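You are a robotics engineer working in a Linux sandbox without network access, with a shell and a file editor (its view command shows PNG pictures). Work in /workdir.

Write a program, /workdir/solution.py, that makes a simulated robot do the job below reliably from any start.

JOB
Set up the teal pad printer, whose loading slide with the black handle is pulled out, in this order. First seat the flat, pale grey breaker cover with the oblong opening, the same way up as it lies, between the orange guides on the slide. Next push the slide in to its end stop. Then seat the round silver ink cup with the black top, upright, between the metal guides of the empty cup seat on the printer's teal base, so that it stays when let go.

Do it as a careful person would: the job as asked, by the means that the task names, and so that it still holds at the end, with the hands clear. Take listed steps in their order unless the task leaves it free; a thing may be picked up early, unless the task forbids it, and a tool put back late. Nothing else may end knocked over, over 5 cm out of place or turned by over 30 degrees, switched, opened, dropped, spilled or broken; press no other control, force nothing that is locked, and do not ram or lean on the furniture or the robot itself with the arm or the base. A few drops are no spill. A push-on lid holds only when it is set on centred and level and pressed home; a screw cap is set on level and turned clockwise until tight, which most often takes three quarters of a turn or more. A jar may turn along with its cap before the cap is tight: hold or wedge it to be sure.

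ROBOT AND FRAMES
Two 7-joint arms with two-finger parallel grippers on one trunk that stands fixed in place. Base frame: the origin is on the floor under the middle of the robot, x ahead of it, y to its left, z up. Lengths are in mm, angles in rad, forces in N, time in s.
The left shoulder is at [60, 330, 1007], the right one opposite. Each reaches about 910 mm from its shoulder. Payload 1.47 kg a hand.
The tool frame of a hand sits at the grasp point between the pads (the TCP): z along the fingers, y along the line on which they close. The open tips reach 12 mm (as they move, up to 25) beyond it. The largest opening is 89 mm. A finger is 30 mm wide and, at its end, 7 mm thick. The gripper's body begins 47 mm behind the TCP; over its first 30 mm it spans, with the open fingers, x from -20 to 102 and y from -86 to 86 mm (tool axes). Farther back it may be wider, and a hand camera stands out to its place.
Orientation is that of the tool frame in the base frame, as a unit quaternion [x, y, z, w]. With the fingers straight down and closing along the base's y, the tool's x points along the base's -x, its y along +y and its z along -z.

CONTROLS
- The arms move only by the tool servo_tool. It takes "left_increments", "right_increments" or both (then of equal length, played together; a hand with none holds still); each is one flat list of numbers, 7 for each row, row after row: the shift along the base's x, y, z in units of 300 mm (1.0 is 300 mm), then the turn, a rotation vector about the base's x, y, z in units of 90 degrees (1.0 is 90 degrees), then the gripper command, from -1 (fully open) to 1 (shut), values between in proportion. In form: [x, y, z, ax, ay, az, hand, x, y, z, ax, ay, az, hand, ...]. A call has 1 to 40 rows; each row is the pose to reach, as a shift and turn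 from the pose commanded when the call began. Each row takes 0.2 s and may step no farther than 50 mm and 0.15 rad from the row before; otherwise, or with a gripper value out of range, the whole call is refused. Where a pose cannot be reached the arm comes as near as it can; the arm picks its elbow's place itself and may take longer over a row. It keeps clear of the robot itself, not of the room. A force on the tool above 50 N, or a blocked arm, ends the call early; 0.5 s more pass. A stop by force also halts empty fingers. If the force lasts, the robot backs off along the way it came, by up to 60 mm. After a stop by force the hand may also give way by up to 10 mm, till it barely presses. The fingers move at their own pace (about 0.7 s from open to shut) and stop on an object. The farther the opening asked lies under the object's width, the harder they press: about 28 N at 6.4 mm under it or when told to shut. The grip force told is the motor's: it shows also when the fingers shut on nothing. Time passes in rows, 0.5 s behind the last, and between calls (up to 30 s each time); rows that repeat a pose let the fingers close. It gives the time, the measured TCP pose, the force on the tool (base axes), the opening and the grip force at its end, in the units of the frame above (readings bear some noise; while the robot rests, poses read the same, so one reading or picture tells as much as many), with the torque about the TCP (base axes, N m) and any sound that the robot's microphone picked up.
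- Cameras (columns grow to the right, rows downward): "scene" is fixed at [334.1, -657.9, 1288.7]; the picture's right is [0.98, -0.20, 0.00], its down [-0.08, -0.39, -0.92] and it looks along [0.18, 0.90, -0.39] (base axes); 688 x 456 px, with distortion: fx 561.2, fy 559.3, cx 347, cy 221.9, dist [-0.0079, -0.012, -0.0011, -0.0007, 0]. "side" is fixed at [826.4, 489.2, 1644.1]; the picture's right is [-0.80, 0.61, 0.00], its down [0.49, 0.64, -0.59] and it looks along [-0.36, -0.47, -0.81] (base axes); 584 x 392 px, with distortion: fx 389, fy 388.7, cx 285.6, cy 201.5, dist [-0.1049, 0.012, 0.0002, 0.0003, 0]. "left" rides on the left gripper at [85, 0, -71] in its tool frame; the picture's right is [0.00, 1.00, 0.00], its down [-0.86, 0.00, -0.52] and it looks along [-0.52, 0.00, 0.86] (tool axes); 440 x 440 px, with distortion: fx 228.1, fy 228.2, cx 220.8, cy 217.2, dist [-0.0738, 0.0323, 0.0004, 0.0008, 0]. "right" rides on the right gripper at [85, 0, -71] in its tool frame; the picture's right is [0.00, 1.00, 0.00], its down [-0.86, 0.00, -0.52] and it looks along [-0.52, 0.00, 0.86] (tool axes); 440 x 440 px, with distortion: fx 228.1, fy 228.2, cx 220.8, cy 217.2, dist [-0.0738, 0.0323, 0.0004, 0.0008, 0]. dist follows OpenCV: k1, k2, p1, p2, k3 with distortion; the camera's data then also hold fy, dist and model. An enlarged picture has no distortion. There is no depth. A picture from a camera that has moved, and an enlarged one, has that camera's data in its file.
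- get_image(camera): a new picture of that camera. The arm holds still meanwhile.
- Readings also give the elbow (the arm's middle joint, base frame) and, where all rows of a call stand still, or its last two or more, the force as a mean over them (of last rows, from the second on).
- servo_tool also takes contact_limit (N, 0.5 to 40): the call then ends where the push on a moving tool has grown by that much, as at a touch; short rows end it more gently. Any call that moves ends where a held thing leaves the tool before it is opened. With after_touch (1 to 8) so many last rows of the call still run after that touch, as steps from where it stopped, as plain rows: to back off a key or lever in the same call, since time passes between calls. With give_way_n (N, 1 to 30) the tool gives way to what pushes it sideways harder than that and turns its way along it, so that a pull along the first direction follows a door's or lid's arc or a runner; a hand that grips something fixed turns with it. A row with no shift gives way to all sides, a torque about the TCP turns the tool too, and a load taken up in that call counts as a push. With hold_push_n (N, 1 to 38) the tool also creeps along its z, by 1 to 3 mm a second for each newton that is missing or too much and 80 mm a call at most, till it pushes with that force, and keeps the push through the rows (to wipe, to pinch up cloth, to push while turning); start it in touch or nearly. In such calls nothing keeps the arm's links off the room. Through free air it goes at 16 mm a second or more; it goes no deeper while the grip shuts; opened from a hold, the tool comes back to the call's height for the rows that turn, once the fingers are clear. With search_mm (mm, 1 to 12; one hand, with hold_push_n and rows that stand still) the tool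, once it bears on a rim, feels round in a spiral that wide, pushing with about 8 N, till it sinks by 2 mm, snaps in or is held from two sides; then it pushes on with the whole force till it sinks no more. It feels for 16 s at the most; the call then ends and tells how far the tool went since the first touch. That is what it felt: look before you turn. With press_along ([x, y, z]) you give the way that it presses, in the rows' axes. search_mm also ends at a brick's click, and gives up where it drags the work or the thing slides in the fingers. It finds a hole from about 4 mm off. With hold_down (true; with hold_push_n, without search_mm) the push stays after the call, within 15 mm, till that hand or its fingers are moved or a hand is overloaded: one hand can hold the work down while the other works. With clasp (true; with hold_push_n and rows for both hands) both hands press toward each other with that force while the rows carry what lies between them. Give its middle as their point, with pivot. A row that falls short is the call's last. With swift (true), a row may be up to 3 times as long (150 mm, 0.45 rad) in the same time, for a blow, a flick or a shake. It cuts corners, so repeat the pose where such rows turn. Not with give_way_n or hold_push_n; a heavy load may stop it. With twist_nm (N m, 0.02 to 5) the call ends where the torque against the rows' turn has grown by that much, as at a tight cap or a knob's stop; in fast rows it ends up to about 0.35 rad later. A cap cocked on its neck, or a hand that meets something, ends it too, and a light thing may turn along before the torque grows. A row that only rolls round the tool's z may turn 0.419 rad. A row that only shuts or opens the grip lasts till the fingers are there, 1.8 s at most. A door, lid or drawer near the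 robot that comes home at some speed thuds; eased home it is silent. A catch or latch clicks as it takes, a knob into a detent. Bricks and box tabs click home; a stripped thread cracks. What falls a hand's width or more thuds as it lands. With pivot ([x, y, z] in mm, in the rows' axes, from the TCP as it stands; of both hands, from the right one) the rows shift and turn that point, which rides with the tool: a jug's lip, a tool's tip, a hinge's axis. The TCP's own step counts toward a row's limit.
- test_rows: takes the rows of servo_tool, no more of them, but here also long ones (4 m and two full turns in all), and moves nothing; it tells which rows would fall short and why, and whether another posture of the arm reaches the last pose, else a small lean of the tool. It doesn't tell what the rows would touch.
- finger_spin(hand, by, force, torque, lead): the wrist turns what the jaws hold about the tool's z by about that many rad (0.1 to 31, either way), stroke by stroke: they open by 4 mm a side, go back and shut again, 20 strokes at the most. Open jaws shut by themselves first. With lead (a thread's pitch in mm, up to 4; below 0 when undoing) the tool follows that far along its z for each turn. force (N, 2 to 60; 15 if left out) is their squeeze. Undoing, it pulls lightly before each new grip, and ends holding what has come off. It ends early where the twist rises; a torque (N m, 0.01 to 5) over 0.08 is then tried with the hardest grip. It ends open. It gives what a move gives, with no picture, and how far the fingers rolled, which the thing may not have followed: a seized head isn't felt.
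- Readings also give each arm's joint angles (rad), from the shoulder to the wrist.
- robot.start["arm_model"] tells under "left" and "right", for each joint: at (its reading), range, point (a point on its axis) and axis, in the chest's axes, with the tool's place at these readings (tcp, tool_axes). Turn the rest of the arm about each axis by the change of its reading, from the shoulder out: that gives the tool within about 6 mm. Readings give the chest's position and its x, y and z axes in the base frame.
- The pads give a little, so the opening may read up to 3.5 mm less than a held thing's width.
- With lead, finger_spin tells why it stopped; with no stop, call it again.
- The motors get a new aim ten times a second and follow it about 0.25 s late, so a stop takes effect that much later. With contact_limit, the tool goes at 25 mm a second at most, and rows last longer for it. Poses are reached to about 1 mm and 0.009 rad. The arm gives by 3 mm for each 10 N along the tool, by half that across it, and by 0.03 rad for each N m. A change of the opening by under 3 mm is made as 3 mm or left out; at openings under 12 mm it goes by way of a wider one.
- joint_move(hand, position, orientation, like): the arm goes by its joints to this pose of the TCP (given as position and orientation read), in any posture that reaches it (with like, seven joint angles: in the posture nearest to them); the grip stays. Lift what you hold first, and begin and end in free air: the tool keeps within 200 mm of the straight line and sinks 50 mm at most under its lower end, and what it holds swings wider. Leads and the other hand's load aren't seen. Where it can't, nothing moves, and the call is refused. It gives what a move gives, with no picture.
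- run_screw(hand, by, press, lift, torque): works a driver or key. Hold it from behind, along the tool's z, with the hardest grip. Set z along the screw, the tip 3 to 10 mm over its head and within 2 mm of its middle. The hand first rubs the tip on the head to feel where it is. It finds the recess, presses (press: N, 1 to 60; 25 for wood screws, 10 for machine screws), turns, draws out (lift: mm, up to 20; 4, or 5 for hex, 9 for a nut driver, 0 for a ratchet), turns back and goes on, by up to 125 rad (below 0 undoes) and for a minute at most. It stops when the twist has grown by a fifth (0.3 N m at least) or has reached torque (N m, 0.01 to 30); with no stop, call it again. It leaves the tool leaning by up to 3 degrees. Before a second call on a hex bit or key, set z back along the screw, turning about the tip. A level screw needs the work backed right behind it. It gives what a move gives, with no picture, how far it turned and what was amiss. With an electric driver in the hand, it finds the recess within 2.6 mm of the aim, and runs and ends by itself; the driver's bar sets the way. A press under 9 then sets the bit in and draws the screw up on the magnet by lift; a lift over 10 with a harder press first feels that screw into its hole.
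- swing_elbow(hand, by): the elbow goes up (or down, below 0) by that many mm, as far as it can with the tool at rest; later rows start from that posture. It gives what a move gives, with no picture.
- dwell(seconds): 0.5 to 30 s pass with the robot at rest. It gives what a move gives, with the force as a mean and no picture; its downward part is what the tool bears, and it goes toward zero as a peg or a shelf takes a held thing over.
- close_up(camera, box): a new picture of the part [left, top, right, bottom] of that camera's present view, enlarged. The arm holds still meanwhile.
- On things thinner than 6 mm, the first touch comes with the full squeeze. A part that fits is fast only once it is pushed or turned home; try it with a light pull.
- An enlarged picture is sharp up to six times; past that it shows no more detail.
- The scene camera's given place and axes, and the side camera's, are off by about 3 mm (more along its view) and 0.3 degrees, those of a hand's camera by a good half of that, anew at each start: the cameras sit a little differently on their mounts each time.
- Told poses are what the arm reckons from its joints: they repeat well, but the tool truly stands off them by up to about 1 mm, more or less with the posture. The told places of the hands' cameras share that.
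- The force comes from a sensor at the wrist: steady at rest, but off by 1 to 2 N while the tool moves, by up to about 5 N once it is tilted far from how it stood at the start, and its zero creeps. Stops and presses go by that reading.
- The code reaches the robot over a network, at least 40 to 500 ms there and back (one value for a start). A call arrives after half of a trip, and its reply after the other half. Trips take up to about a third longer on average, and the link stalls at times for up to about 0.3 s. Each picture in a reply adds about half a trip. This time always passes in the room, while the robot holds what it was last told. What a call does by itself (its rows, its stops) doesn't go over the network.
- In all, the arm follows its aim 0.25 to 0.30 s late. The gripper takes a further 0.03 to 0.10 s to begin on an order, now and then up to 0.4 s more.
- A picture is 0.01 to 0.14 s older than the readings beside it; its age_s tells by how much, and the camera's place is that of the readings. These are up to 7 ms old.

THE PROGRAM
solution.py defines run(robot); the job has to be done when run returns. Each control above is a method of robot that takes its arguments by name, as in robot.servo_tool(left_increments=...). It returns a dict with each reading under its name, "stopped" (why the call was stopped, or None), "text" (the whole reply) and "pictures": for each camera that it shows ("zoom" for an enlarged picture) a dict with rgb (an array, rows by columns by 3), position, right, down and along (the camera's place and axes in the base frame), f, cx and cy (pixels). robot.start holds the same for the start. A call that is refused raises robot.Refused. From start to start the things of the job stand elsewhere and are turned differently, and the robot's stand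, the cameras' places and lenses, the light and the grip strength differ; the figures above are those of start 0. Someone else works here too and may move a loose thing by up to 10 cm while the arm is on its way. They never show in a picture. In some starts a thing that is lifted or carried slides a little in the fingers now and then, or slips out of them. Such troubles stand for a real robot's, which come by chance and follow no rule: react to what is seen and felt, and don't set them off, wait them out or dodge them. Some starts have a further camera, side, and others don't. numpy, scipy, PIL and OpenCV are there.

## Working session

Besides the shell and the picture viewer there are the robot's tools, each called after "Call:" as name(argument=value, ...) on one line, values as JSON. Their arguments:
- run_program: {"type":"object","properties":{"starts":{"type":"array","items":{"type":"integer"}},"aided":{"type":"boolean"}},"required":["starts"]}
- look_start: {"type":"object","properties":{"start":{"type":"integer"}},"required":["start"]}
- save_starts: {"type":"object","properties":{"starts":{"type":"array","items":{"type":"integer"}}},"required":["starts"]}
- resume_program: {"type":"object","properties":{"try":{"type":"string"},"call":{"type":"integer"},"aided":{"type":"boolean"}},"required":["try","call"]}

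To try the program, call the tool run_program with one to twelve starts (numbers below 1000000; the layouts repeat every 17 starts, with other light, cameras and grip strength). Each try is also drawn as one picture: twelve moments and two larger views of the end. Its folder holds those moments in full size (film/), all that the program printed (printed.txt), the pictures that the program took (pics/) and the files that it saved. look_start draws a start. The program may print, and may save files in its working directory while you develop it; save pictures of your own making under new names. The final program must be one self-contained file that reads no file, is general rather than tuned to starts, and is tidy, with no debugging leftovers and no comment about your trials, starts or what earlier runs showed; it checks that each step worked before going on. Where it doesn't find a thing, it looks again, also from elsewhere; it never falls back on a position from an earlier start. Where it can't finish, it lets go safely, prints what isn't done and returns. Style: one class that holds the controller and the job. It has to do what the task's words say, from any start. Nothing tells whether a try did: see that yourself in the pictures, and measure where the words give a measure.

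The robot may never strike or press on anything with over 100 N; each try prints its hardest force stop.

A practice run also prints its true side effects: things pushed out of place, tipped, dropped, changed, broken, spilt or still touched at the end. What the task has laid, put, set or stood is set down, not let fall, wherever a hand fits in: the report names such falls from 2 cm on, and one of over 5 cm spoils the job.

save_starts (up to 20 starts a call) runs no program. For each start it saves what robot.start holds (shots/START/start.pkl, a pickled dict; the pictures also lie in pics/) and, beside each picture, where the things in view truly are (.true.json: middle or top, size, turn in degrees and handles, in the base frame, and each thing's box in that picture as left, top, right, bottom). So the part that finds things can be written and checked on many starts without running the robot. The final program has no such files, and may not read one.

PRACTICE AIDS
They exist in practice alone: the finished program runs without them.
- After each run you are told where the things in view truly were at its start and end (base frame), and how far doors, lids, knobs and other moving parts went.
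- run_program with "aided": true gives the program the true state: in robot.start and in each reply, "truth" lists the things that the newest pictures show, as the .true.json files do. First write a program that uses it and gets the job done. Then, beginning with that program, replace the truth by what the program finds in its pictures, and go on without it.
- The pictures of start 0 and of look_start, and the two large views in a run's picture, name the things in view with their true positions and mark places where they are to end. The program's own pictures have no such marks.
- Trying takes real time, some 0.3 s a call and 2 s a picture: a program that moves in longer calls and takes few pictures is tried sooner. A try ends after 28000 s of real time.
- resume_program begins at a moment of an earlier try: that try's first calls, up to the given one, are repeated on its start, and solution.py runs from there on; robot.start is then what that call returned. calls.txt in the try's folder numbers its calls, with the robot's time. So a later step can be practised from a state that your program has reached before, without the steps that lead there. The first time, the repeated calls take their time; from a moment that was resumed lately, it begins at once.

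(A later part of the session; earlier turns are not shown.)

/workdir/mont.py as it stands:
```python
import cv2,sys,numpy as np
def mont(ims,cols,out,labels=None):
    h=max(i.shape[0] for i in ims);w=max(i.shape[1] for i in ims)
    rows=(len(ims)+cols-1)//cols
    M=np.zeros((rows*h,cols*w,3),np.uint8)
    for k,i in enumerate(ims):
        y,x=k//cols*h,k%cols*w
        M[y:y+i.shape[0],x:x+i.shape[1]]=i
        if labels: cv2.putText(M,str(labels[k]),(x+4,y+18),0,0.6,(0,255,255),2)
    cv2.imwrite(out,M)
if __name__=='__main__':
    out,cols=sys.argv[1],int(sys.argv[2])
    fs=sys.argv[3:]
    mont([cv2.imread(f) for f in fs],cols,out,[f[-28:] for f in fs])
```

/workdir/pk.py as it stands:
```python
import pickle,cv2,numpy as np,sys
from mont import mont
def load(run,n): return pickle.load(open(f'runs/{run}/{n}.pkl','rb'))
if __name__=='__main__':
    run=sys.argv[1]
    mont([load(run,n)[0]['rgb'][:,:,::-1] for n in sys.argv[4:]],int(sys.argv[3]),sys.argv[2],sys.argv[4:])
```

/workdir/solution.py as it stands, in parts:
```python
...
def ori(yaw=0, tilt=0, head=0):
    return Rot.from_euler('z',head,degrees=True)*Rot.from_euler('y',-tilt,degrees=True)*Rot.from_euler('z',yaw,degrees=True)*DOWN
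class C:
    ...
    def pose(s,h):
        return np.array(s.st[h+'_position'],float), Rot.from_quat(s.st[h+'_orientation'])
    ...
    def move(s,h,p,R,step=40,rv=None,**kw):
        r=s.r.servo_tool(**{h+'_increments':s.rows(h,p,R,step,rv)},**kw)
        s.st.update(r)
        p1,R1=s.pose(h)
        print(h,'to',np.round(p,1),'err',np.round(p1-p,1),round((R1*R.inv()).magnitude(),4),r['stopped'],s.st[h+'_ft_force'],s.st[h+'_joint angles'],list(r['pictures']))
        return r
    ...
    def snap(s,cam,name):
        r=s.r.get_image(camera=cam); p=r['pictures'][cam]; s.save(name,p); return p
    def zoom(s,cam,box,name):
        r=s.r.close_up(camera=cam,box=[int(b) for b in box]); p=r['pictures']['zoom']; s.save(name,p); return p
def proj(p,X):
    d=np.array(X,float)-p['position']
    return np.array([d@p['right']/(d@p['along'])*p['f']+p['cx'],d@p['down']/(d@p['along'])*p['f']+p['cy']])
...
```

```bash
cd /workdir; cut -c1-330 runs/004_start0/printed.txt | sed "s/\['stopped', 'text'.*//"; python3 pk.py 004_start0 v/a.png 4 pre_a around_a held_a staged_a hover0_a hover1_a seated_a pushed_a cuppre_a cupheld_a cupheld_z cuphover0_a cuphover0_z cuphover1_a cuphover1_z cupseated_z
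```

```text
right to [ 520 -300  880] err [0.4 0.  0.2] 0.002 None [0.2, 0.0, 0.0] [-0.117, 0.086, 0.185, 2.208, -0.021, 0.85, -3.061] []
grip 89 88.7 0.1 [0.2, 0.0, 0.0] 4.5
right to [ 520 -300  855] err [-0.5  0.3 -0.3] 0.0 None [0.1, -0.3, 0.1] [-0.113, 0.129, 0.182, 2.238, -0.033, 0.778, -3.051] []
right to [ 520 -300  825] err [0.3 0.4 7.3] 0.0 stopped in row 10 (right hand): the force on the tool changed by as much as was asked; the commanded pose now lies on the row's line, as far along as the tool got [0.0, -0.1, 0.3] [-0.112, 0.175, 0.18, 2.253, -0.047, 0.717, -3.04] []
    ['clock: 8.2', "right joints allow a turn about the tool's z of: [6.283, 0.0]", "stopped in row 10 (right hand): the force on the tool changed by as much as was asked; the commanded pose now lies on the row's line, as far along as the tool got"] 
touch 89 [520.3, -299.6, 832.3]
[520.3, -299.6, 832.3] [0.3, -0.1, 0.0]
right to [ 520 -300  860] err [-0.4  0.1 -0.4] 0.002 None [0.3, 0.2, 0.2] [-0.117, 0.119, 0.185, 2.232, -0.031, 0.791, -3.054] []
grip 75 74.8 0.1 [0.3, 0.2, 0.2] 12.0
right to [ 520 -300  855] err [ 0.6 -0.4  0.4] 0.0 None [0.2, 0.1, -0.2] [-0.117, 0.129, 0.183, 2.232, -0.035, 0.782, -3.053] []
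right to [ 520 -300  825] err [ 0.1 -0.1 12.6] 0.0 stopped in row 9 (right hand): the force on the tool changed by as much as was asked; the commanded pose now lies on the row's line, as far along as the tool got [-0.1, 0.2, 0.7] [-0.115, 0.164, 0.183, 2.25, -0.045, 0.731, -3.044] []
    ['clock: 15.5', "right joints allow a turn about the tool's z of: [6.283, 0.0]", "stopped in row 9 (right hand): the force on the tool changed by as much as was asked; the commanded pose now lies on the row's line, as far along as the tool got"] 
touch 75 [520.1, -300.1, 837.6]
[520.3, -300.0, 837.6] [0.0, 0.3, 0.3]
right to [ 520 -300  860] err [-0.7 -0.1  0. ] 0.002 None [0.1, -0.1, 0.0] [-0.119, 0.117, 0.187, 2.234, -0.031, 0.792, -3.054] []
grip 60 59.8 0.0 [0.1, -0.1, 0.0] 19.2
right to [ 520 -300  855] err [ 0.7  0.  -0.5] 0.002 None [0.2, -0.1, 0.1] [-0.119, 0.131, 0.185, 2.234, -0.035, 0.778, -3.053] []
right to [ 520 -300  825] err [-0.5  0.1 16.3] 0.0 stopped in row 7 (right hand): the force on the tool changed by as much as was asked; the commanded pose now lies on the row's line, as far along as the tool got [-0.2, -0.3, 0.8] [-0.117, 0.155, 0.185, 2.248, -0.042, 0.742, -3.046] []
    ['clock: 22.4', "right joints allow a turn about the tool's z of: [6.109, 0.0]", "stopped in row 7 (right hand): the force on the tool changed by as much as was asked; the commanded pose now lies on the row's line, as far along as the tool got"] 
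touch 60 [519.5, -299.9, 841.3]
[520.8, -300.2, 841.2] [0.2, -0.1, 0.2]
right to [ 520 -300  860] err [-1.1  0.1 -0.4] 0.002 None [0.2, -0.2, -0.1] [-0.12, 0.117, 0.188, 2.236, -0.031, 0.791, -3.054] []
grip 0 0.0 22.0 [0.3, -0.3, 0.1] 26.3
right to [ 520 -300  855] err [ 0.2 -0.2  0.4] 0.002 None [0.0, 0.0, 0.2] [-0.12, 0.129, 0.187, 2.234, -0.035, 0.78, -3.053] []
right to [ 520 -300  825] err [ 0.1  0.2 19.4] 0.002 stopped in row 6 (right hand): the force on the tool changed by as much as was asked; the commanded pose now lies on the row's line, as far along as the tool got [0.3, -0.2, 0.5] [-0.119, 0.15, 0.187, 2.243, -0.04, 0.75, -3.047] []
    ['clock: 29.3', "right joints allow a turn about the tool's z of: [6.109, 0.0]", "stopped in row 6 (right hand): the force on the tool changed by as much as was asked; the commanded pose now lies on the row's line, as far along as the tool got"] 
touch 0 [520.1, -299.8, 844.4]
[520.2, -299.8, 844.4] [0.4, -0.2, 0.2]
right to [ 520 -300  860] err [ 0.7 -0.2 -0.4] 0.002 None [0.4, -0.5, 0.2] [-0.122, 0.122, 0.188, 2.229, -0.031, 0.792, -3.054] []
grip 89 88.7 0.1 [0.1, -0.3, 0.3] 33.5
right to [ 588 -148  900] err [ 0.   0.1 -0.1] 0.0016 None [0.1, -0.1, 0.0] [0.07, 0.37, 0.298, 1.775, -0.126, 1.016, -2.864] []
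right to [ 588 -148  880] err [-0.3 -0.1  0.4] 0.0036 None [0.4, -0.1, 0.4] [0.072, 0.393, 0.295, 1.803, -0.134, 0.965, -2.855] []
right to [ 588 -148  841] err [ 0.  -1.2  3.3] 0.0043 stopped in row 9 (right hand): the force on the tool changed by as much as was asked; the commanded pose now lies on the row's line, as far along as the tool got [-0.1, -1.2, 1.5] [0.072, 0.445, 0.29, 1.836, -0.157, 0.881, -2.845] []
grip 0 0.0 19.9 [-0.2, 1.0, 2.2] 41.9
right to [ 588 -148  856] err [ 0.5 -1.5 -0.3] 0.0032 None [0.2, 0.0, 0.0] [0.068, 0.428, 0.293, 1.829, -0.152, 0.904, -2.85] []
[0.1, -0.1, -0.1] [0.0, 0.02, 0.0]
right to [ 530 -160  856] err [ 0.   0.5 -0.1] 0.0083 None [0.2, -0.2, 0.2] [0.042, 0.251, 0.323, 2.079, -0.117, 0.827, -2.848] []
right to [ 530 -160  856] err [-0.4  0.   0.2] 0.0045 None [0.3, -0.1, 0.4] [0.213, 0.236, 0.138, 2.087, -0.044, 0.815, -1.192] []
right to [ 530 -160  835] err [ 0.  -0.1  9.5] 0.0053 stopped in row 6 (right hand): the force on the tool changed by as much as was asked; the commanded pose now lies on the row's line, as far along as the tool got [-0.4, -0.1, 0.5] [0.213, 0.258, 0.138, 2.096, -0.049, 0.785, -1.19] []
    ['clock: 51.9', "right joints allow a turn about the tool's z of: [4.363, -1.92]", "stopped in row 6 (right hand): the force on the tool changed by as much as was asked; the commanded pose now lies on the row's line, as far along as the tool got"] 
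grip 89 88.4 0.0 [-0.1, -0.3, 0.2] 53.8
right to [ 530 -160  960] err [-0.4  0.4  0.5] 0.002 None [-0.1, 0.0, 0.4] [0.202, 0.106, 0.15, 1.936, -0.017, 1.1, -1.211] []
right to [ 380 -380 1100] err [-0.4 -0.8 -0.3] 0.004 None [0.3, 0.1, 0.2] [0.023, -0.518, -0.127, 2.138, -0.066, 1.522, -1.656] []
left to [ 500   50 1000] err [-0.2  0.1 -0.5] 0.004 None [0.2, 0.0, -0.1] [0.887, 0.164, -0.349, 1.758, 0.061, 1.232, -1.047] []
left to [ 530 -160  960] err [ 0.2 -0.2  0.3] 0.0024 None [-0.1, 0.1, 0.2] [0.915, 0.864, -0.244, 0.803, 0.185, 1.491, -0.834] []
[{'name': 'blank breaker cover', 'centre': [576.0, -60.0, 830.0], 'size': [75.0, 130.0, 20.0], 'yaw': 99.0, 'tilt': 0, 'foot_top_z': [820.0, 840.0]}]
left to [ 530 -160  870] err [ 0.3  0.1 -0.3] 0.0032 None [-0.2, 0.2, 0.1] [0.935, 0.86, -0.227, 1.07, 0.18, 1.229, -0.848] []
left to [ 530 -160  841] err [-0.4  0.6  0.2] 0.0024 None [0.0, 0.0, 0.2] [0.955, 0.885, -0.253, 1.115, 0.211, 1.166, -0.864] []
grip 0 0.0 20.6 [-1.4, -0.3, 4.4] 69.9
left to [ 530 -160  940] err [ 0.1  1.5 -2.5] 0.0057 None [-0.1, 0.3, 0.1] [0.925, 0.838, -0.243, 0.916, 0.182, 1.405, -0.836] []
left to [600 -40 940] err [ 0.1 -0.7  0.4] 0.0035 None [-0.1, 0.1, 0.1] [0.785, 0.712, -0.305, 1.129, 0.204, 1.326, -1.072] []
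left to [640  44 940] err [ 0.   0.4 -0.3] 0.0035 None [0.0, 0.0, 0.0] [0.656, 0.674, -0.311, 1.197, 0.201, 1.299, -1.22] []
left to [640  44 915] err [ 0.5  0.  -0.2] 0.004 None [-0.1, -0.1, -0.1] [0.658, 0.689, -0.305, 1.243, 0.201, 1.239, -1.215] []
left to [640  44 890] err [0.5 0.1 9.9] 0.0035 stopped in row 8 (left hand): the force on the tool changed by as much as was asked; the commanded pose now lies on the row's line, as far along as the tool got [0.0, 0.2, 0.5] [0.658, 0.696, -0.298, 1.272, 0.201, 1.201, -1.216] []
    ['clock: 81.1', "left joints allow a turn about the tool's z of: [2.094, -4.538]", "stopped in row 8 (left hand): the force on the tool changed by as much as was asked; the commanded pose now lies on the row's line, as far along as the tool got"] 
grip 89 88.7 0.0 [-0.1, 0.1, 0.1] 83.4
left to [640  44 960] err [-0.6  0.2  1.1] 0.0035 None [-0.2, 0.1, 0.1] [0.639, 0.665, -0.291, 1.147, 0.182, 1.354, -1.201] []
grip 0 0.0 23.1 [-0.2, 0.2, 0.1] 87.2
left to [450  44 960] err [-0.4  0.  -0.3] 0.0073 None [-0.2, 0.1, 0.1] [0.864, 0.056, -0.236, 1.998, 0.014, 1.093, -0.955] []
left to [450  44 903] err [ 0.2  0.7 -0.1] 0.0058 None [0.0, 0.2, 0.4] [0.85, 0.117, -0.225, 2.098, 0.038, 0.927, -0.965] []
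left to [480  44 903] err [ 0.3 -0.4  0.4] 0.0053 None [-1.5, 0.5, 0.2] [0.819, 0.201, -0.232, 1.99, 0.052, 0.958, -1.007] []
    ['clock: 93.3', "left joints allow a turn about the tool's z of: [2.094, -4.189]"] 
left to [480  44 903] err [ 0.6 -0.4 -0.7] 0.008 None [-0.5, -0.1, 0.2] [0.815, 0.199, -0.23, 1.995, 0.061, 0.951, -1.023] []
    ['clock: 94.4', "left joints allow a turn about the tool's z of: [2.094, -4.189]"] 
left to [495  44 903] err [-0.4  0.1  0.7] 0.0047 None [-1.6, 0.3, 0.1] [0.801, 0.239, -0.234, 1.937, 0.065, 0.976, -1.031] []
    ['clock: 96.3', "left joints allow a turn about the tool's z of: [2.094, -4.712]"] 
left to [510  44 903] err [-0.4 -0.1 -0.2] 0.0047 None [-1.6, 0.6, 0.3] [0.833, 0.284, -0.291, 1.883, 0.094, 0.991, -1.068] []
    ['clock: 98.5', "left joints allow a turn about the tool's z of: [2.094, -4.712]"] 
left to [525  44 903] err [-0.1  0.3 -0.1] 0.0084 None [-1.4, -0.6, -0.2] [0.81, 0.319, -0.29, 1.838, 0.113, 0.993, -1.096] []
    ['clock: 100.6', "left joints allow a turn about the tool's z of: [2.094, -4.712]"] 
left to [540  44 903] err [-0.2  0.1  0.1] 0.0045 None [-0.8, -0.3, -0.2] [0.789, 0.37, -0.288, 1.765, 0.119, 1.03, -1.112] []
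    ['clock: 102.7', "left joints allow a turn about the tool's z of: [2.094, -4.712]"] 
left to [555  44 903] err [ 0.  -0.1 -0.1] 0.0053 None [-0.8, -0.2, -0.1] [0.77, 0.408, -0.286, 1.71, 0.127, 1.038, -1.129] []
    ['clock: 104.8', "left joints allow a turn about the tool's z of: [2.094, -4.712]"] 
left to [570  44 903] err [-0.1 -0.1 -0.2] 0.0053 None [-1.8, 0.3, 0.2] [0.745, 0.452, -0.283, 1.644, 0.136, 1.063, -1.145] []
    ['clock: 107.0', "left joints allow a turn about the tool's z of: [2.094, -4.712]"] 
left to [585  44 903] err [1.1 0.1 0. ] 0.0035 None [0.0, 0.2, 0.0] [0.717, 0.504, -0.276, 1.566, 0.15, 1.094, -1.168] []
    ['clock: 109.1', "left joints allow a turn about the tool's z of: [2.094, -4.712]"] 
left to [600  44 903] err [-7.   0.2  0.7] 0.0172 None [-17.8, 5.7, 6.0] [0.698, 0.539, -0.271, 1.504, 0.157, 1.136, -1.175] []
    ['clock: 111.0', "left joints allow a turn about the tool's z of: [2.094, -4.538]", 'heard: click'] 
left to [598.  44. 903.] err [-5.2  0.2  0.6] 0.0069 stopped in row 6 (left hand): the force on the tool changed by as much as was asked; the commanded pose now lies on the row's line, as far along as the tool got [-3.1, 1.1, 1.0] [0.705, 0.527, -0.271, 1.525, 0.148, 1.115, -1.166] []
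    ['clock: 112.9', "left joints allow a turn about the tool's z of: [2.094, -4.538]", "stopped in row 6 (left hand): the force on the tool changed by as much as was asked; the commanded pose now lies on the row's line, as far along as the tool got"] 
left to [597.8  44.  903. ] err [-5.2  0.2  0.5] 0.0091 stopped in row 6 (left hand): the force on the tool changed by as much as was asked; the commanded pose now lies on the row's line, as far along as the tool got [-0.8, 0.5, 0.2] [0.707, 0.515, -0.269, 1.55, 0.147, 1.089, -1.168] []
    ['clock: 114.8', "left joints allow a turn about the tool's z of: [2.094, -4.538]", "stopped in row 6 (left hand): the force on the tool changed by as much as was asked; the commanded pose now lies on the row's line, as far along as the tool got"] 
left to [597.6  44.  903. ] err [-4.9  0.1  1.1] 0.0028 stopped in row 6 (left hand): the force on the tool changed by as much as was asked; the commanded pose now lies on the row's line, as far along as the tool got [-0.9, 0.5, 0.4] [0.703, 0.52, -0.267, 1.538, 0.147, 1.101, -1.168] []
    ['clock: 116.6', "left joints allow a turn about the tool's z of: [2.094, -4.538]", "stopped in row 6 (left hand): the force on the tool changed by as much as was asked; the commanded pose now lies on the row's line, as far along as the tool got"] 
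left to [570  44 903] err [-0.3 -0.6  0.3] 0.0028 None [0.1, 0.1, 0.0] [0.731, 0.45, -0.264, 1.646, 0.129, 1.061, -1.141] []
left to [570  44 980] err [ 0.4 -0.4  0.7] 0.0045 None [0.1, 0.1, 0.1] [0.717, 0.394, -0.258, 1.497, 0.103, 1.257, -1.124] []
grip 89 88.7 0.0 [0.1, 0.1, 0.1] 120.9
left to [520 200 980] err [ 0.7  0.2 -0.3] 0.01 None [0.1, 0.0, -0.2] [0.712, 0.019, -0.442, 1.986, 0.01, 1.131, 0.244] []
left to [600 100 980] err [-0.8 -0.5 -0.3] 0.0089 None [0.1, 0.1, -0.2] [0.806, 0.11, -0.365, 2.059, -0.361, 0.539, 0.721] []
left to [480 311 930] err [0.  0.3 0.6] 0.0047 None [0.2, 0.0, -0.2] [0.597, -0.454, -0.63, 2.716, -0.754, 0.346, 0.604] []
left to [519 311 910] err [ 0.3 -0.4 -0.4] 0.003 None [0.2, 0.3, -0.1] [0.691, -0.234, -0.728, 2.621, -0.648, 0.206, 0.539] []
left to [519 311 858] err [-0.1  0.9  0.7] 0.0063 None [0.2, 0.3, -0.2] [0.735, -0.037, -0.794, 2.667, -0.529, -0.024, 0.468] []
grip 0 59.5 27.7 [-0.6, 0.3, 0.5] 135.3
left to [519 311 873] err [-0.4 -0.1 -0.3] 0.004 None [0.2, 0.2, -2.4] [0.684, -0.094, -0.747, 2.649, -0.637, 0.049, 0.55] []
[0.3, 0.2, -2.3] [-0.02, 0.01, -0.01]
left to [640 250 873] err [ 0.5 -0.6  0. ] 0.0041 None [0.0, 0.1, -1.9] [0.681, 0.314, -0.511, 2.211, 0.265, 0.148, -0.023] []
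left to [640 250 935] err [0.  0.6 0.5] 0.0026 None [0.0, 0.2, -2.2] [0.808, 0.183, -0.667, 2.176, 0.08, 0.307, 0.11] []
left to [715 250 935] err [-0.5 -0.2 -1. ] 0.0022 None [0.2, 0.5, -2.2] [0.613, 0.419, -0.517, 1.866, 0.284, 0.398, -0.047] []
left to [780 250 928] err [-0.3 -0.2  0.4] 0.003 None [0.0, 0.2, -2.3] [0.478, 0.63, -0.442, 1.546, 0.344, 0.508, -0.079] []
left to [780 250 900] err [0.8 0.4 8.5] 0.003 stopped in row 10 (left hand): the force on the tool changed by as much as was asked; the commanded pose now lies on the row's line, as far along as the tool got [0.0, 0.1, -1.7] [0.463, 0.658, -0.421, 1.559, 0.358, 0.468, -0.089] []
    ['clock: 149.4', "left joints allow a turn about the tool's z of: [3.665, -3.491]", "stopped in row 10 (left hand): the force on the tool changed by as much as was asked; the commanded pose now lies on the row's line, as far along as the tool got"] 
grip 85 85.3 0.0 [0.2, 0.2, -0.3] 150.9
left to [750 250 970] err [-0.7  0.   0.3] 0.0057 None [0.1, 0.2, -0.1] [0.546, 0.482, -0.492, 1.653, 0.271, 0.552, -0.031] []
left to [ 550  300 1050] err [ 0.3  0.  -0.5] 0.002 None [0.1, 0.0, 0.0] [0.642, -0.363, -0.525, 2.313, -0.384, 0.649, 0.349] []
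```

View /workdir/v/a.png

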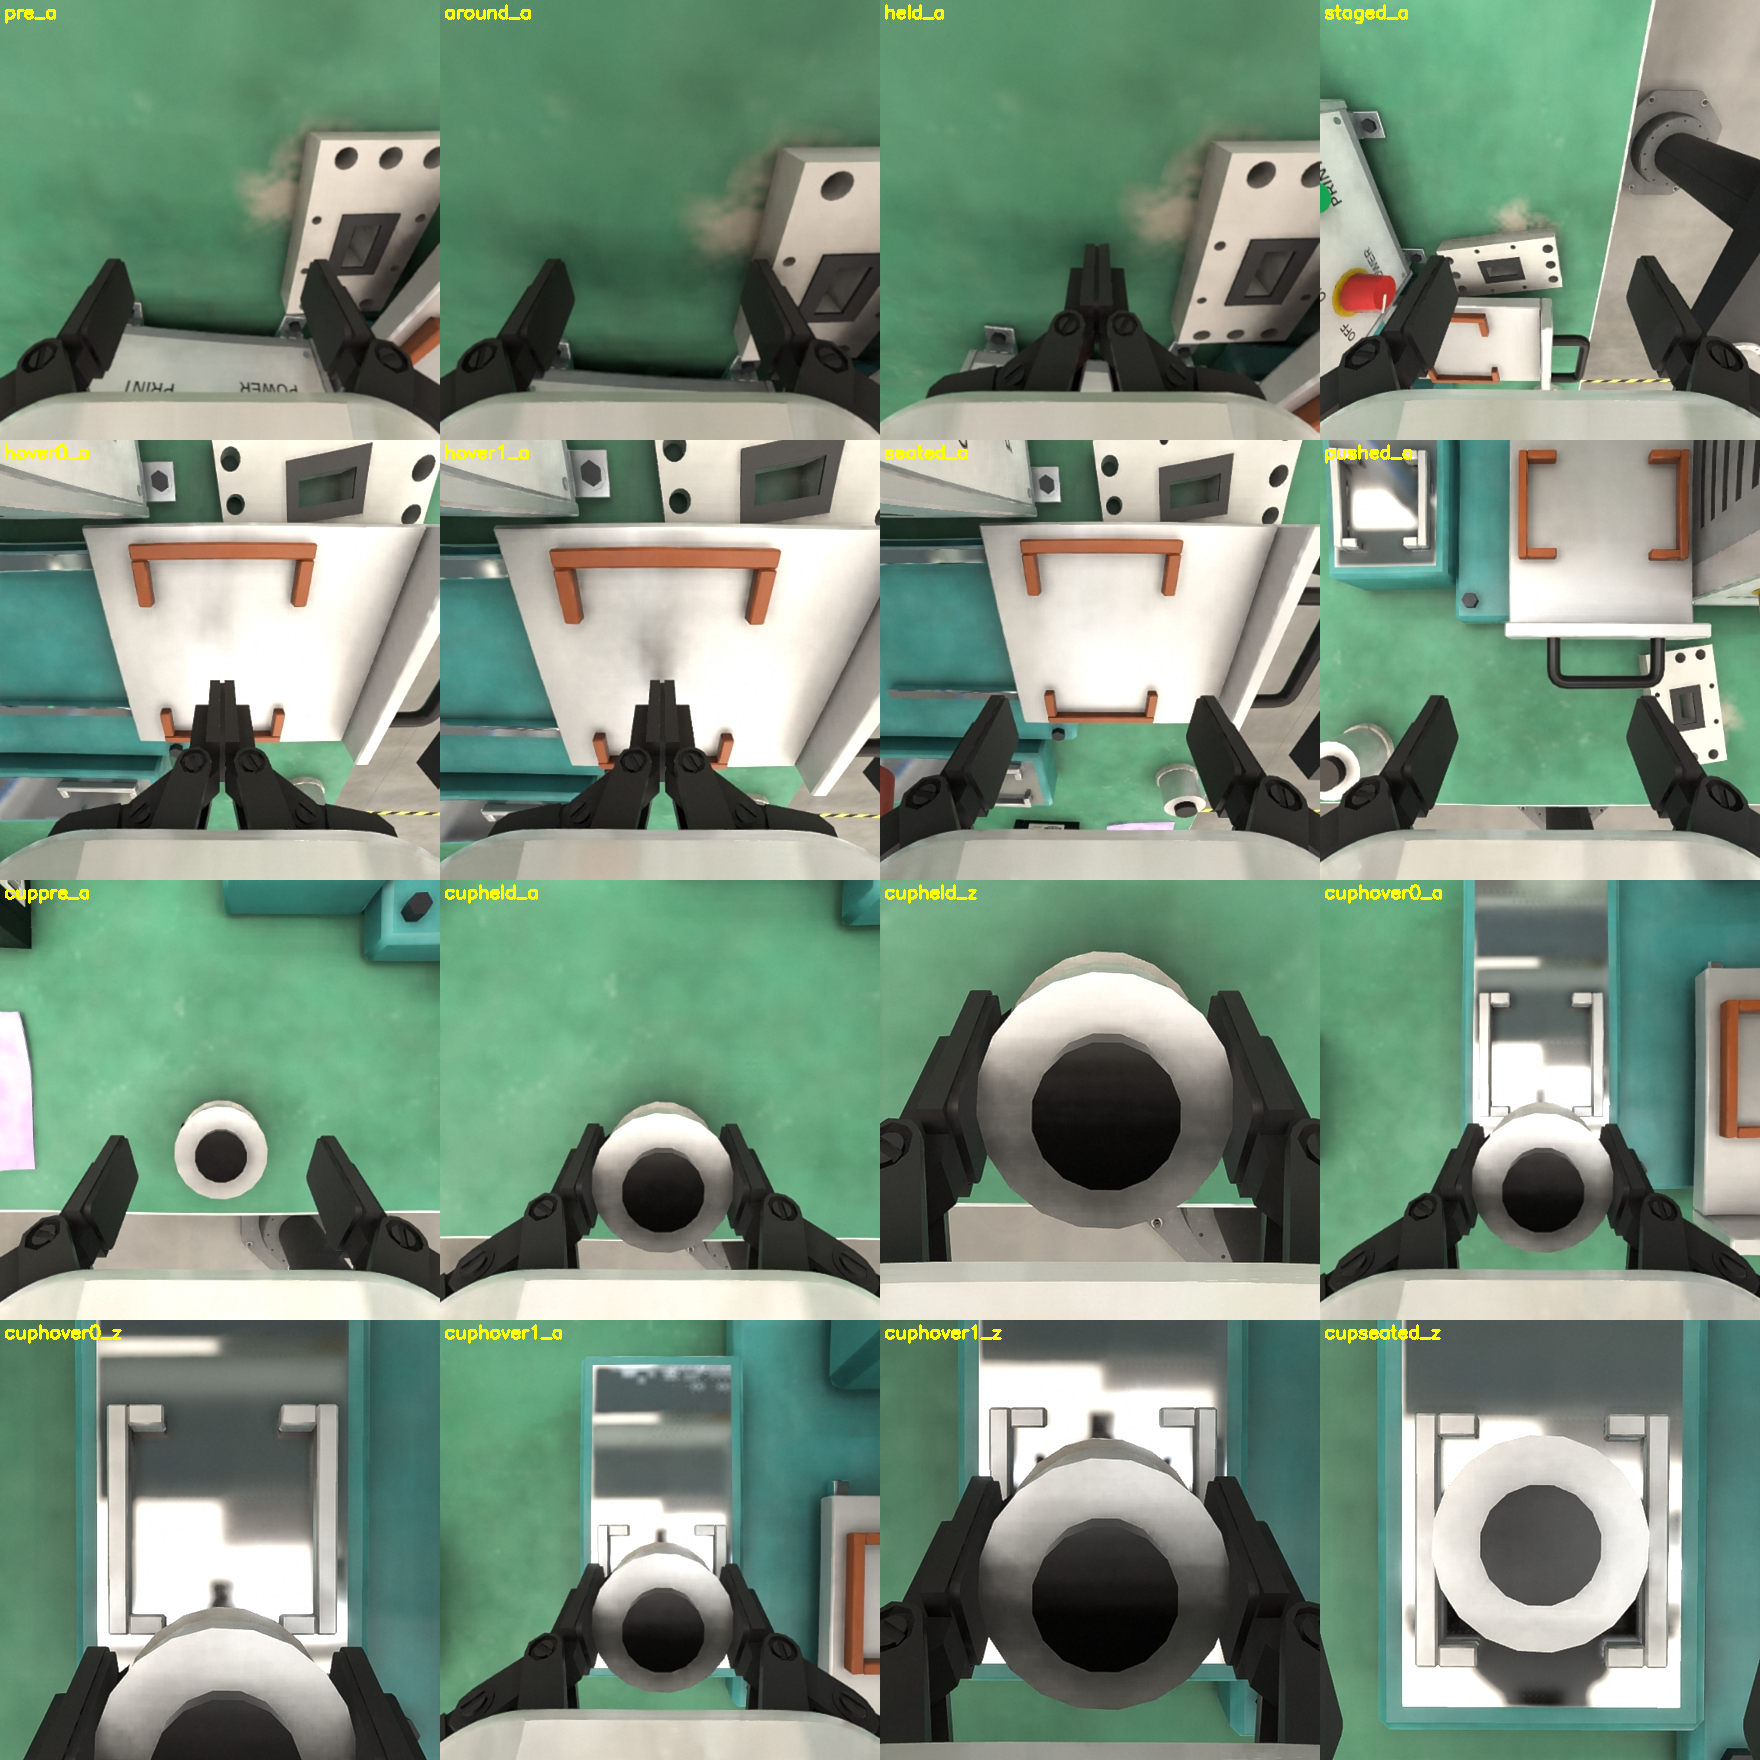

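```bash
cd /workdir; head -32 runs/004_start0/calls.txt | tail -10; cp base.txt solution.py; cat >> solution.py <<'E'
def look(c,h,name,X,half):
    p=c.snap(h,name+'_a')
    u=proj(p,X); d=(np.array(X)-p['position'])@p['along']; r=half/d*p['f']
    c.zoom(h,[max(0,u[0]-r),max(0,u[1]-r),min(p['rgb'].shape[1],u[0]+r),min(p['rgb'].shape[0],u[1]+r)],name+'_z')
def grip(c,h,w):
    c.grip[h]=1-2*w/89
    r=c.r.servo_tool(**{h+'_increments':([0.]*6+[c.grip[h]])*3}); c.st.update(r)
    print('grip',w,r[h+'_grip_width'],r[h+'_grasp_force'],r[h+'_ft_force'],r['clock'])
def cover(c,h):
    t=[t for t in c.r.get_image(camera=h)['truth'] if 'cover' in t['name']]
    print(t); return t[0]
def run(robot):
    c=C(robot)
    h='right'
    c.move(h,[560,-110,930],ori(0))
    t=cover(c,h)
    look(c,h,'under',t['centre'],90)
    grip(c,h,0)
    for F in (3,8):
        t=cover(c,h)
        x,y=t['centre'][0],t['centre'][1]-23
        c.move(h,[x,y,880],ori(0))
        c.move(h,[x,y,855],ori(0),step=3,contact_limit=3)
        rows=[]
        for k in [0,0,0,0,0,0]+list(range(1,11)): rows+=[0,-3*k/300,0,0,0,0,1]
        r=robot.servo_tool(right_increments=rows,hold_push_n=F); c.st.update(r); print(r['text'])
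        c.move(h,c.pose(h)[0]+[0,0,50],ori(0))
        t=cover(c,h)
    grip(c,h,89)
    x,y=t['centre'][:2]; a=t['yaw']-90
    c.move(h,[x,y,880],ori(a))
    look(c,h,'pre',[x,y,840],80)
    c.move(h,[x,y,825],ori(a),step=5,contact_limit=3)
    c.move(h,c.pose(h)[0]+[0,0,7.5],ori(a))
    look(c,h,'around',[x,y,840],80)
    grip(c,h,0)
    c.move(h,[x,y,856],ori(a),step=10)
    r=robot.dwell(seconds=0.5); c.st.update(r); print(r['right_ft_force'],r['right_torque'])
    look(c,h,'held',[x,y,855],80)
    c.move(h,[530,-160,856],ori(a))
    c.move(h,[530,-160,856],ori(-90))
    r=c.move(h,[530,-160,835],ori(-90),step=3,contact_limit=4)
    grip(c,h,89)
    c.move(h,[530,-160,960],ori(-90))
    c.move(h,[380,-380,1100],ori(-90))
    h='left'
    c.move(h,[500,50,1000],ori(90))
    c.move(h,[530,-160,960],ori(90))
    t=cover(c,h); x,y=t['centre'][:2]
    look(c,h,'staged',[530,-160,840],80)
    c.move(h,[x,y,870],ori(90))
    c.move(h,[x,y,840],ori(90),step=5,contact_limit=5)
    grip(c,h,0)
    c.move(h,[530,-160,940],ori(90),step=20)
    c.move(h,[600,-40,940],ori(90),step=20)
    c.move(h,[640,44,940],ori(90),step=20)
    look(c,h,'hover0',[640,30,900],110)
    c.move(h,[640,44,915],ori(90),step=20)
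    look(c,h,'hover1',[640,30,900],110)
    r=c.move(h,[640,44,890],ori(90),step=3,contact_limit=4)
    look(c,h,'down',[640,30,900],110)
    grip(c,h,89)
    c.move(h,[640,44,960],ori(90))
    look(c,h,'seated',[640,44,890],95)
    print(robot.test_rows(left_increments=[0,0,0,0,0,-1,-1, 0,0,0,0,0,-2,-1, 1,0,0,0,0,-2,-1]))
    print(robot.swing_elbow(hand='left',by=100)['text'])
E
```

```text
23 35.4 s servo_tool
24 36.5 s servo_tool
25 36.6 s get_image
26 36.9 s close_up
27 39.5 s servo_tool
28 39.6 s get_image
29 39.9 s close_up
30 41.9 s servo_tool
31 43.2 s servo_tool
32 44.4 s dwell
```

Call:
resume_program(try="004_start0", call=24, aided=true)

```text
start 0: the program ran to its end; ended at 112 s after 61 calls; force stops 0; side effects: none; picture: runs/005_start0/film.png
truly, at the start (base frame, mm): blank breaker cover middle [588.0, -148.0, 830.0], turned 98.0 degrees; pad printer fixture top [640.0, 44.0, 876.0], turned -90.0 degrees; pad printer loading slide middle [605.0, 44.0, 872.0], slid to 130.0 (shut 0.0, open 130.0); ink cup middle [519.0, 311.0, 848.0], turned 168.0 degrees; ink cup seat top [780.0, 250.0, 870.0], turned -90.0 degrees; pad printer power switch middle [675.0, -96.0, 905.0], turned to 0.0 degrees (shut 0.0, open 90.0); pad printer print button middle [681.0, -184.0, 905.0], slid to -0.0 (shut 0.0, open 2.0); pad printer printing pad middle [770.0, 80.0, 1000.0], slid to -0.0 (shut 0.0, open 70.0)
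truly, at the end (base frame, mm): blank breaker cover middle [641.0, 44.0, 886.0], turned 0.0 degrees; pad printer fixture top [643.0, 44.0, 876.0], turned -90.0 degrees; pad printer loading slide middle [608.0, 44.0, 872.0], slid to 127.1 (shut 0.0, open 130.0); ink cup middle [519.0, 311.0, 848.0], turned 168.0 degrees; ink cup seat top [780.0, 250.0, 870.0], turned -90.0 degrees; pad printer printing pad middle [770.0, 80.0, 1000.0], slid to -0.0 (shut 0.0, open 70.0); pad printer power switch middle [675.0, -96.0, 905.0], turned to 0.0 degrees (shut 0.0, open 90.0); pad printer print button middle [681.0, -184.0, 905.0], slid to -0.0 (shut 0.0, open 2.0)
truly, parts that move: pad printer loading slide slides from 0 (shut) to 130 (open) mm: 130 at the start, 127.1 to 130 on the way, 127.1 at the end; pad printer power switch turns from 0 (shut) to 90 (open) degrees: 0 at the start, 0 to 0 on the way, 0 at the end; pad printer print button slides from 0 (shut) to 2 (open) mm: -0 at the start, -0 to -0 on the way, -0 at the end; pad printer printing pad slides from 0 (shut) to 70 (open) mm: -0 at the start, -0 to -0 on the way, -0 at the end
.4] 0.0076 None [0.0, 0.2, 0.0] [0.639, 0.668, -0.293, 1.143, 0.182, 1.356, -1.21] []
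{'stopped': None, 'text': 'left hand would fall short: row 2, 3 (row 2: joint 7 at its end (1 is at the shoulder); short by 0.0 mm and 0.716 rad; no clear posture reaches the last pose from here)', 'left hand would fall short': 'row 2, 3 (row 2: joint 7 at its end (1 is at the shoulder); short by 0.0 mm and 0.716 rad; no clear posture reaches the last pose from here)', 'truth': [{'name': 'blank breaker cover', 'centre': [641.0, 44.0, 886.0], 'size': [75.0, 130.0, 20.0], 'yaw': 0.0, 'tilt': 0, 'foot_top_z': [876.0, 896.0]}, {'name': 'pad printer fixture', 'top': [643.0, 44.0, 876.0], 'size': [136.0, 81.0], 'yaw': -90.0}, {'name': 'pad printer loading slide', 'centre': [608.0, 44.0, 872.0], 'handles': [[485.0, 44.0, 888.0]], 'moves': 'slides', 'axis': [-1.0, 0.0, 0.0], 'now': 127.1, 'shut_open': [0.0, 130.0]}, {'name': 'ink cup', 'centre': [519.0, 311.0, 848.0], 'size': [66.0, 66.0, 56.0], 'yaw': 168.0, 'tilt': 0, 'foot_top_z': [820.0, 876.0]}, {'name': 'ink cup seat', 'top': [780.0, 250.0, 870.0], 'size': [72.0, 72.0], 'yaw': -90.0}, {'name': 'pad printer printing pad', 'centre': [770.0, 80.0, 1000.0], 'moves': 'slides', 'axis': [0.0, 0.0, -1.0], 'now': -0.0, 'shut_open': [0.0, 70.0]}, {'name': 'pad printer power switch', 'centre': [675.0, -96.0, 905.0], 'handles': [[672.0, -96.0, 905.0]], 'moves': 'turns', 'axis': [1.0, 0.0, 0.0], 'pivot': [690.0, -96.0, 905.0], 'now': 0.0, 'shut_open': [0.0, 90.0]}, {'name': 'pad printer print button', 'centre': [681.0, -184.0, 905.0], 'handles': [[675.0, -184.0, 905.0]], 'moves': 'slides', 'axis': [1.0, 0.0, 0.0], 'now': -0.0, 'shut_open': [0.0, 2.0]}], 'pictures': {}}
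clock: 111.7
left_position: [640.1, 45.0, 960.2]
left_orientation: [-0.705, 0.71, 0.001, 0.001]
left_ft_force: [0.1, 0.3, 0.0]
left_torque: [-0.03, 0.02, 0.0]
left_grip_width: 88.7
left_grasp_force: 0.1
left_joint angles: [0.639, 0.668, -0.293, 1.143, 0.182, 1.356, -1.21]
left_elbow: [247.1, 210.0, 1206.0]
left hand out of reach, approached as far as the arm can: row 1
right_position: [380.1, -380.3, 1099.3]
right_orientation: [0.705, 0.709, 0.001, 0.001]
right_ft_force: [0.4, 0.0, 0.4]
right_torque: [-0.01, 0.06, 0.0]
right_grip_width: 88.7
right_grasp_force: 0.0
right_joint angles: [-0.016, -0.52, -0.101, 2.143, -0.051, 1.513, -1.677]
right_elbow: [-40.2, -334.0, 1286.9]
chest position: [0.0, -0.1, 1006.9]
chest axes: [[1.0, 0.0, 0.0], [0.0, 1.0, 0.0], [0.0, 0.0, 1.0]]
```

```bash
cd /workdir; cut -c1-260 runs/005_start0/printed.txt | grep -v "^left_\|^chest\|^right_\(ori\|joint\|elbow\|gr\)" | head -70; python3 pk.py 005_start0 v/a.png 4 under_a pre_a around_a held_a held_z staged_a hover0_a hover1_a hover1_z down_a seated_a seated_z
```

```text
right to [ 560 -110  930] err [ 0.   0.4 -0.3] 0.0049 None [0.2, 0.0, 0.2] [0.131, 0.297, 0.318, 1.789, -0.103, 1.068, -2.66] []
[{'name': 'blank breaker cover', 'centre': [576.0, -60.0, 830.0], 'size': [75.0, 130.0, 20.0], 'yaw': 99.0, 'tilt': 0, 'foot_top_z': [820.0, 840.0]}]
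grip 0 0.0 22.8 [0.2, 0.0, 0.1] 40.5
[{'name': 'blank breaker cover', 'centre': [576.0, -60.0, 830.0], 'size': [75.0, 130.0, 20.0], 'yaw': 99.0, 'tilt': 0, 'foot_top_z': [820.0, 840.0]}]
right to [576. -83. 880.] err [0.7 0.  0.5] 0.0035 None [0.1, -0.2, 0.1] [0.18, 0.445, 0.312, 1.728, -0.159, 0.997, -2.588] []
right to [576. -83. 855.] err [-0.3  0.3  9.4] 0.0049 stopped in row 8 (right hand): the force on the tool changed by as much as was asked; the commanded pose now lies on the row's line, as far along as the tool got [0.1, -0.3, 0.9] [0.182, 0.463, 0.309, 1.749
clock: 48.3
right_position: [575.3, -113.9, 863.6]
right_ft_force: [0.2, 0.1, 0.3]
right_torque: [-0.01, 0.04, 0.0]
right joints allow a turn about the tool's z of: [6.283, -0.873]
right to [ 575.3 -113.9  913.6] err [ 0.4  0.6 -0.2] 0.0063 None [0.1, 0.1, 0.4] [0.117, 0.36, 0.323, 1.752, -0.131, 1.049, -2.662] []
[{'name': 'blank breaker cover', 'centre': [576.0, -60.0, 830.0], 'size': [75.0, 130.0, 20.0], 'yaw': 99.0, 'tilt': 0, 'foot_top_z': [820.0, 840.0]}]
[{'name': 'blank breaker cover', 'centre': [576.0, -60.0, 830.0], 'size': [75.0, 130.0, 20.0], 'yaw': 99.0, 'tilt': 0, 'foot_top_z': [820.0, 840.0]}]
right to [576. -83. 880.] err [-0.2  0.7  0. ] 0.0045 None [-0.1, -0.2, 0.1] [0.169, 0.442, 0.326, 1.737, -0.166, 0.988, -2.581] []
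right to [576. -83. 855.] err [ 0.2 -0.4  9.3] 0.0063 stopped in row 8 (right hand): the force on the tool changed by as much as was asked; the commanded pose now lies on the row's line, as far along as the tool got [-0.3, -0.2, 0.8] [0.168, 0.463, 0.323, 1.75
clock: 57.5
right_position: [576.6, -113.2, 860.0]
right_ft_force: [-0.2, 0.1, 0.2]
right_torque: [-0.01, -0.02, 0.0]
right joints allow a turn about the tool's z of: [6.283, -0.873]
right to [ 576.6 -113.2  910. ] err [-0.3 -0.3 -0.8] 0.0035 None [0.1, -0.2, 0.2] [0.105, 0.37, 0.337, 1.752, -0.14, 1.045, -2.653] []
[{'name': 'blank breaker cover', 'centre': [576.0, -60.0, 830.0], 'size': [75.0, 130.0, 20.0], 'yaw': 99.0, 'tilt': 0, 'foot_top_z': [820.0, 840.0]}]
grip 89 88.7 0.1 [0.1, -0.1, 0.0] 61.0
right to [576. -60. 880.] err [1.3 1.1 2.8] 0.01 None [1.6, -1.4, 3.6] [0.169, 0.48, 0.372, 1.681, -0.195, 1.009, -2.69] []
right to [576. -60. 825.] err [ 1.6  1.5 58.3] 0.0142 stopped in row 2 (right hand): the force on the tool changed by as much as was asked; the commanded pose now lies on the row's line, as far along as the tool got [0.8, -1.2, 3.2] [0.168, 0.478, 0.375, 1.682
right to [577.6 -58.5 890.8] err [-2.2 -1.3 -1.8] 0.0114 None [-0.1, -0.4, 0.3] [0.175, 0.48, 0.374, 1.658, -0.199, 1.052, -2.69] []
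grip 0 0.0 20.9 [0.1, 0.0, 0.1] 67.7
right to [576. -60. 856.] err [ 0.2 -0.3  0.4] 0.003 None [0.4, 0.3, 0.9] [0.173, 0.515, 0.367, 1.707, -0.22, 0.958, -2.676] []
[0.1, 0.1, 0.7] [-0.01, 0.03, 0.01]
right to [ 530 -160  856] err [-0.2 -0.2  0.6] 0.0046 None [0.4, 1.9, 3.1] [-0.019, 0.255, 0.38, 2.08, -0.122, 0.829, -2.868] []
right to [ 530 -160  856] err [0.  0.8 0.7] 0.0063 None [0.1, 0.4, 3.1] [0.173, 0.243, 0.183, 2.08, -0.058, 0.824, -1.176] []
right to [ 530 -160  835] err [-0.2  0.5 21.7] 0.004 stopped in row 2 (right hand): the force on the tool changed by as much as was asked; the commanded pose now lies on the row's line, as far along as the tool got [0.1, -0.2, 1.2] [0.173, 0.241, 0.183, 2.08, 
grip 89 88.7 0.1 [0.1, 0.1, 0.1] 79.3
right to [ 530 -160  960] err [-0.2  0.5  0.8] 0.004 None [0.0, 0.0, 0.1] [0.161, 0.11, 0.194, 1.93, -0.023, 1.107, -1.204] []
right to [ 380 -380 1100] err [ 0.  -0.7 -0.8] 0.0063 None [0.3, -0.1, 0.3] [-0.017, -0.52, -0.101, 2.143, -0.051, 1.513, -1.679] []
left to [ 500   50 1000] err [ 0.5  0.1 -0.3] 0.002 None [-0.3, 0.2, 0.1] [0.887, 0.166, -0.347, 1.756, 0.059, 1.234, -1.049] []
left to [ 530 -160  960] err [-1.2 -0.1  0.2] 0.0035 None [-0.2, 0.1, 0.1] [0.915, 0.86, -0.244, 0.808, 0.185, 1.491, -0.834] []
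[{'name': 'blank breaker cover', 'centre': [531.0, -161.0, 830.0], 'size': [75.0, 130.0, 20.0], 'yaw': 0.0, 'tilt': 0, 'foot_top_z': [820.0, 840.0]}]
left to [ 531. -161.  870.] err [ 0.3  0.2 -0.5] 0.0045 None [-0.3, 0.1, -0.1] [0.934, 0.869, -0.227, 1.054, 0.18, 1.237, -0.846] []
left to [ 531. -161.  840.] err [ 0.  -0.6  0.4] 0.0047 None [-0.1, 0.1, 0.2] [0.958, 0.899, -0.264, 1.093, 0.218, 1.175, -0.864] []
grip 0 74.8 27.9 [-0.4, 0.3, -0.1] 95.4
left to [ 530 -160  940] err [ 0.  -0.1  0.4] 0.004 None [-0.1, 0.0, -0.8] [0.923, 0.852, -0.248, 0.883, 0.19, 1.426, -0.84] []
left to [600 -40 940] err [ 0.1  0.2 -1.2] 0.0053 None [0.1, 0.0, -0.7] [0.759, 0.709, -0.264, 1.131, 0.178, 1.325, -1.056] []
left to [640  44 940] err [-0.3 -0.1  1.1] 0.0095 None [-0.1, 0.1, -0.8] [0.661, 0.667, -0.316, 1.206, 0.201, 1.292, -1.223] []
left to [640  44 915] err [-0.4 -0.4 -0.5] 0.0035 None [0.1, 0.2, -0.6] [0.66, 0.688, -0.307, 1.246, 0.206, 1.239, -1.218] []
left to [640  44 890] err [ 1.2 -0.3  6.8] 0.0053 stopped in row 9 (left hand): the force on the tool changed by as much as was asked; the commanded pose now lies on the row's line, as far along as the tool got [-0.4, 0.2, 0.6] [0.66, 0.7, -0.3, 1.278, 0.204, 
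grip 89 88.7 0.0 [0.1, 0.4, 0.0] 108.4
left to [640  44 960] err [0.  0.8 0.4] 0.0076 None [0.0, 0.2, 0.0] [0.639, 0.668, -0.293, 1.143, 0.182, 1.356, -1.21] []
{'stopped': None, 'text': 'left hand would fall short: row 2, 3 (row 2: joint 7 at its end (1 is at the shoulder); short by 0.0 mm and 0.716 rad; no clear posture reaches the last pose from here)', 'left hand would fall short': 'row 2, 3 (row 2: joint 7 at its
clock: 111.7
left hand out of reach, approached as far as the arm can: row 1
right_position: [380.1, -380.3, 1099.3]
right_ft_force: [0.4, 0.0, 0.4]
right_torque: [-0.01, 0.06, 0.0]
```

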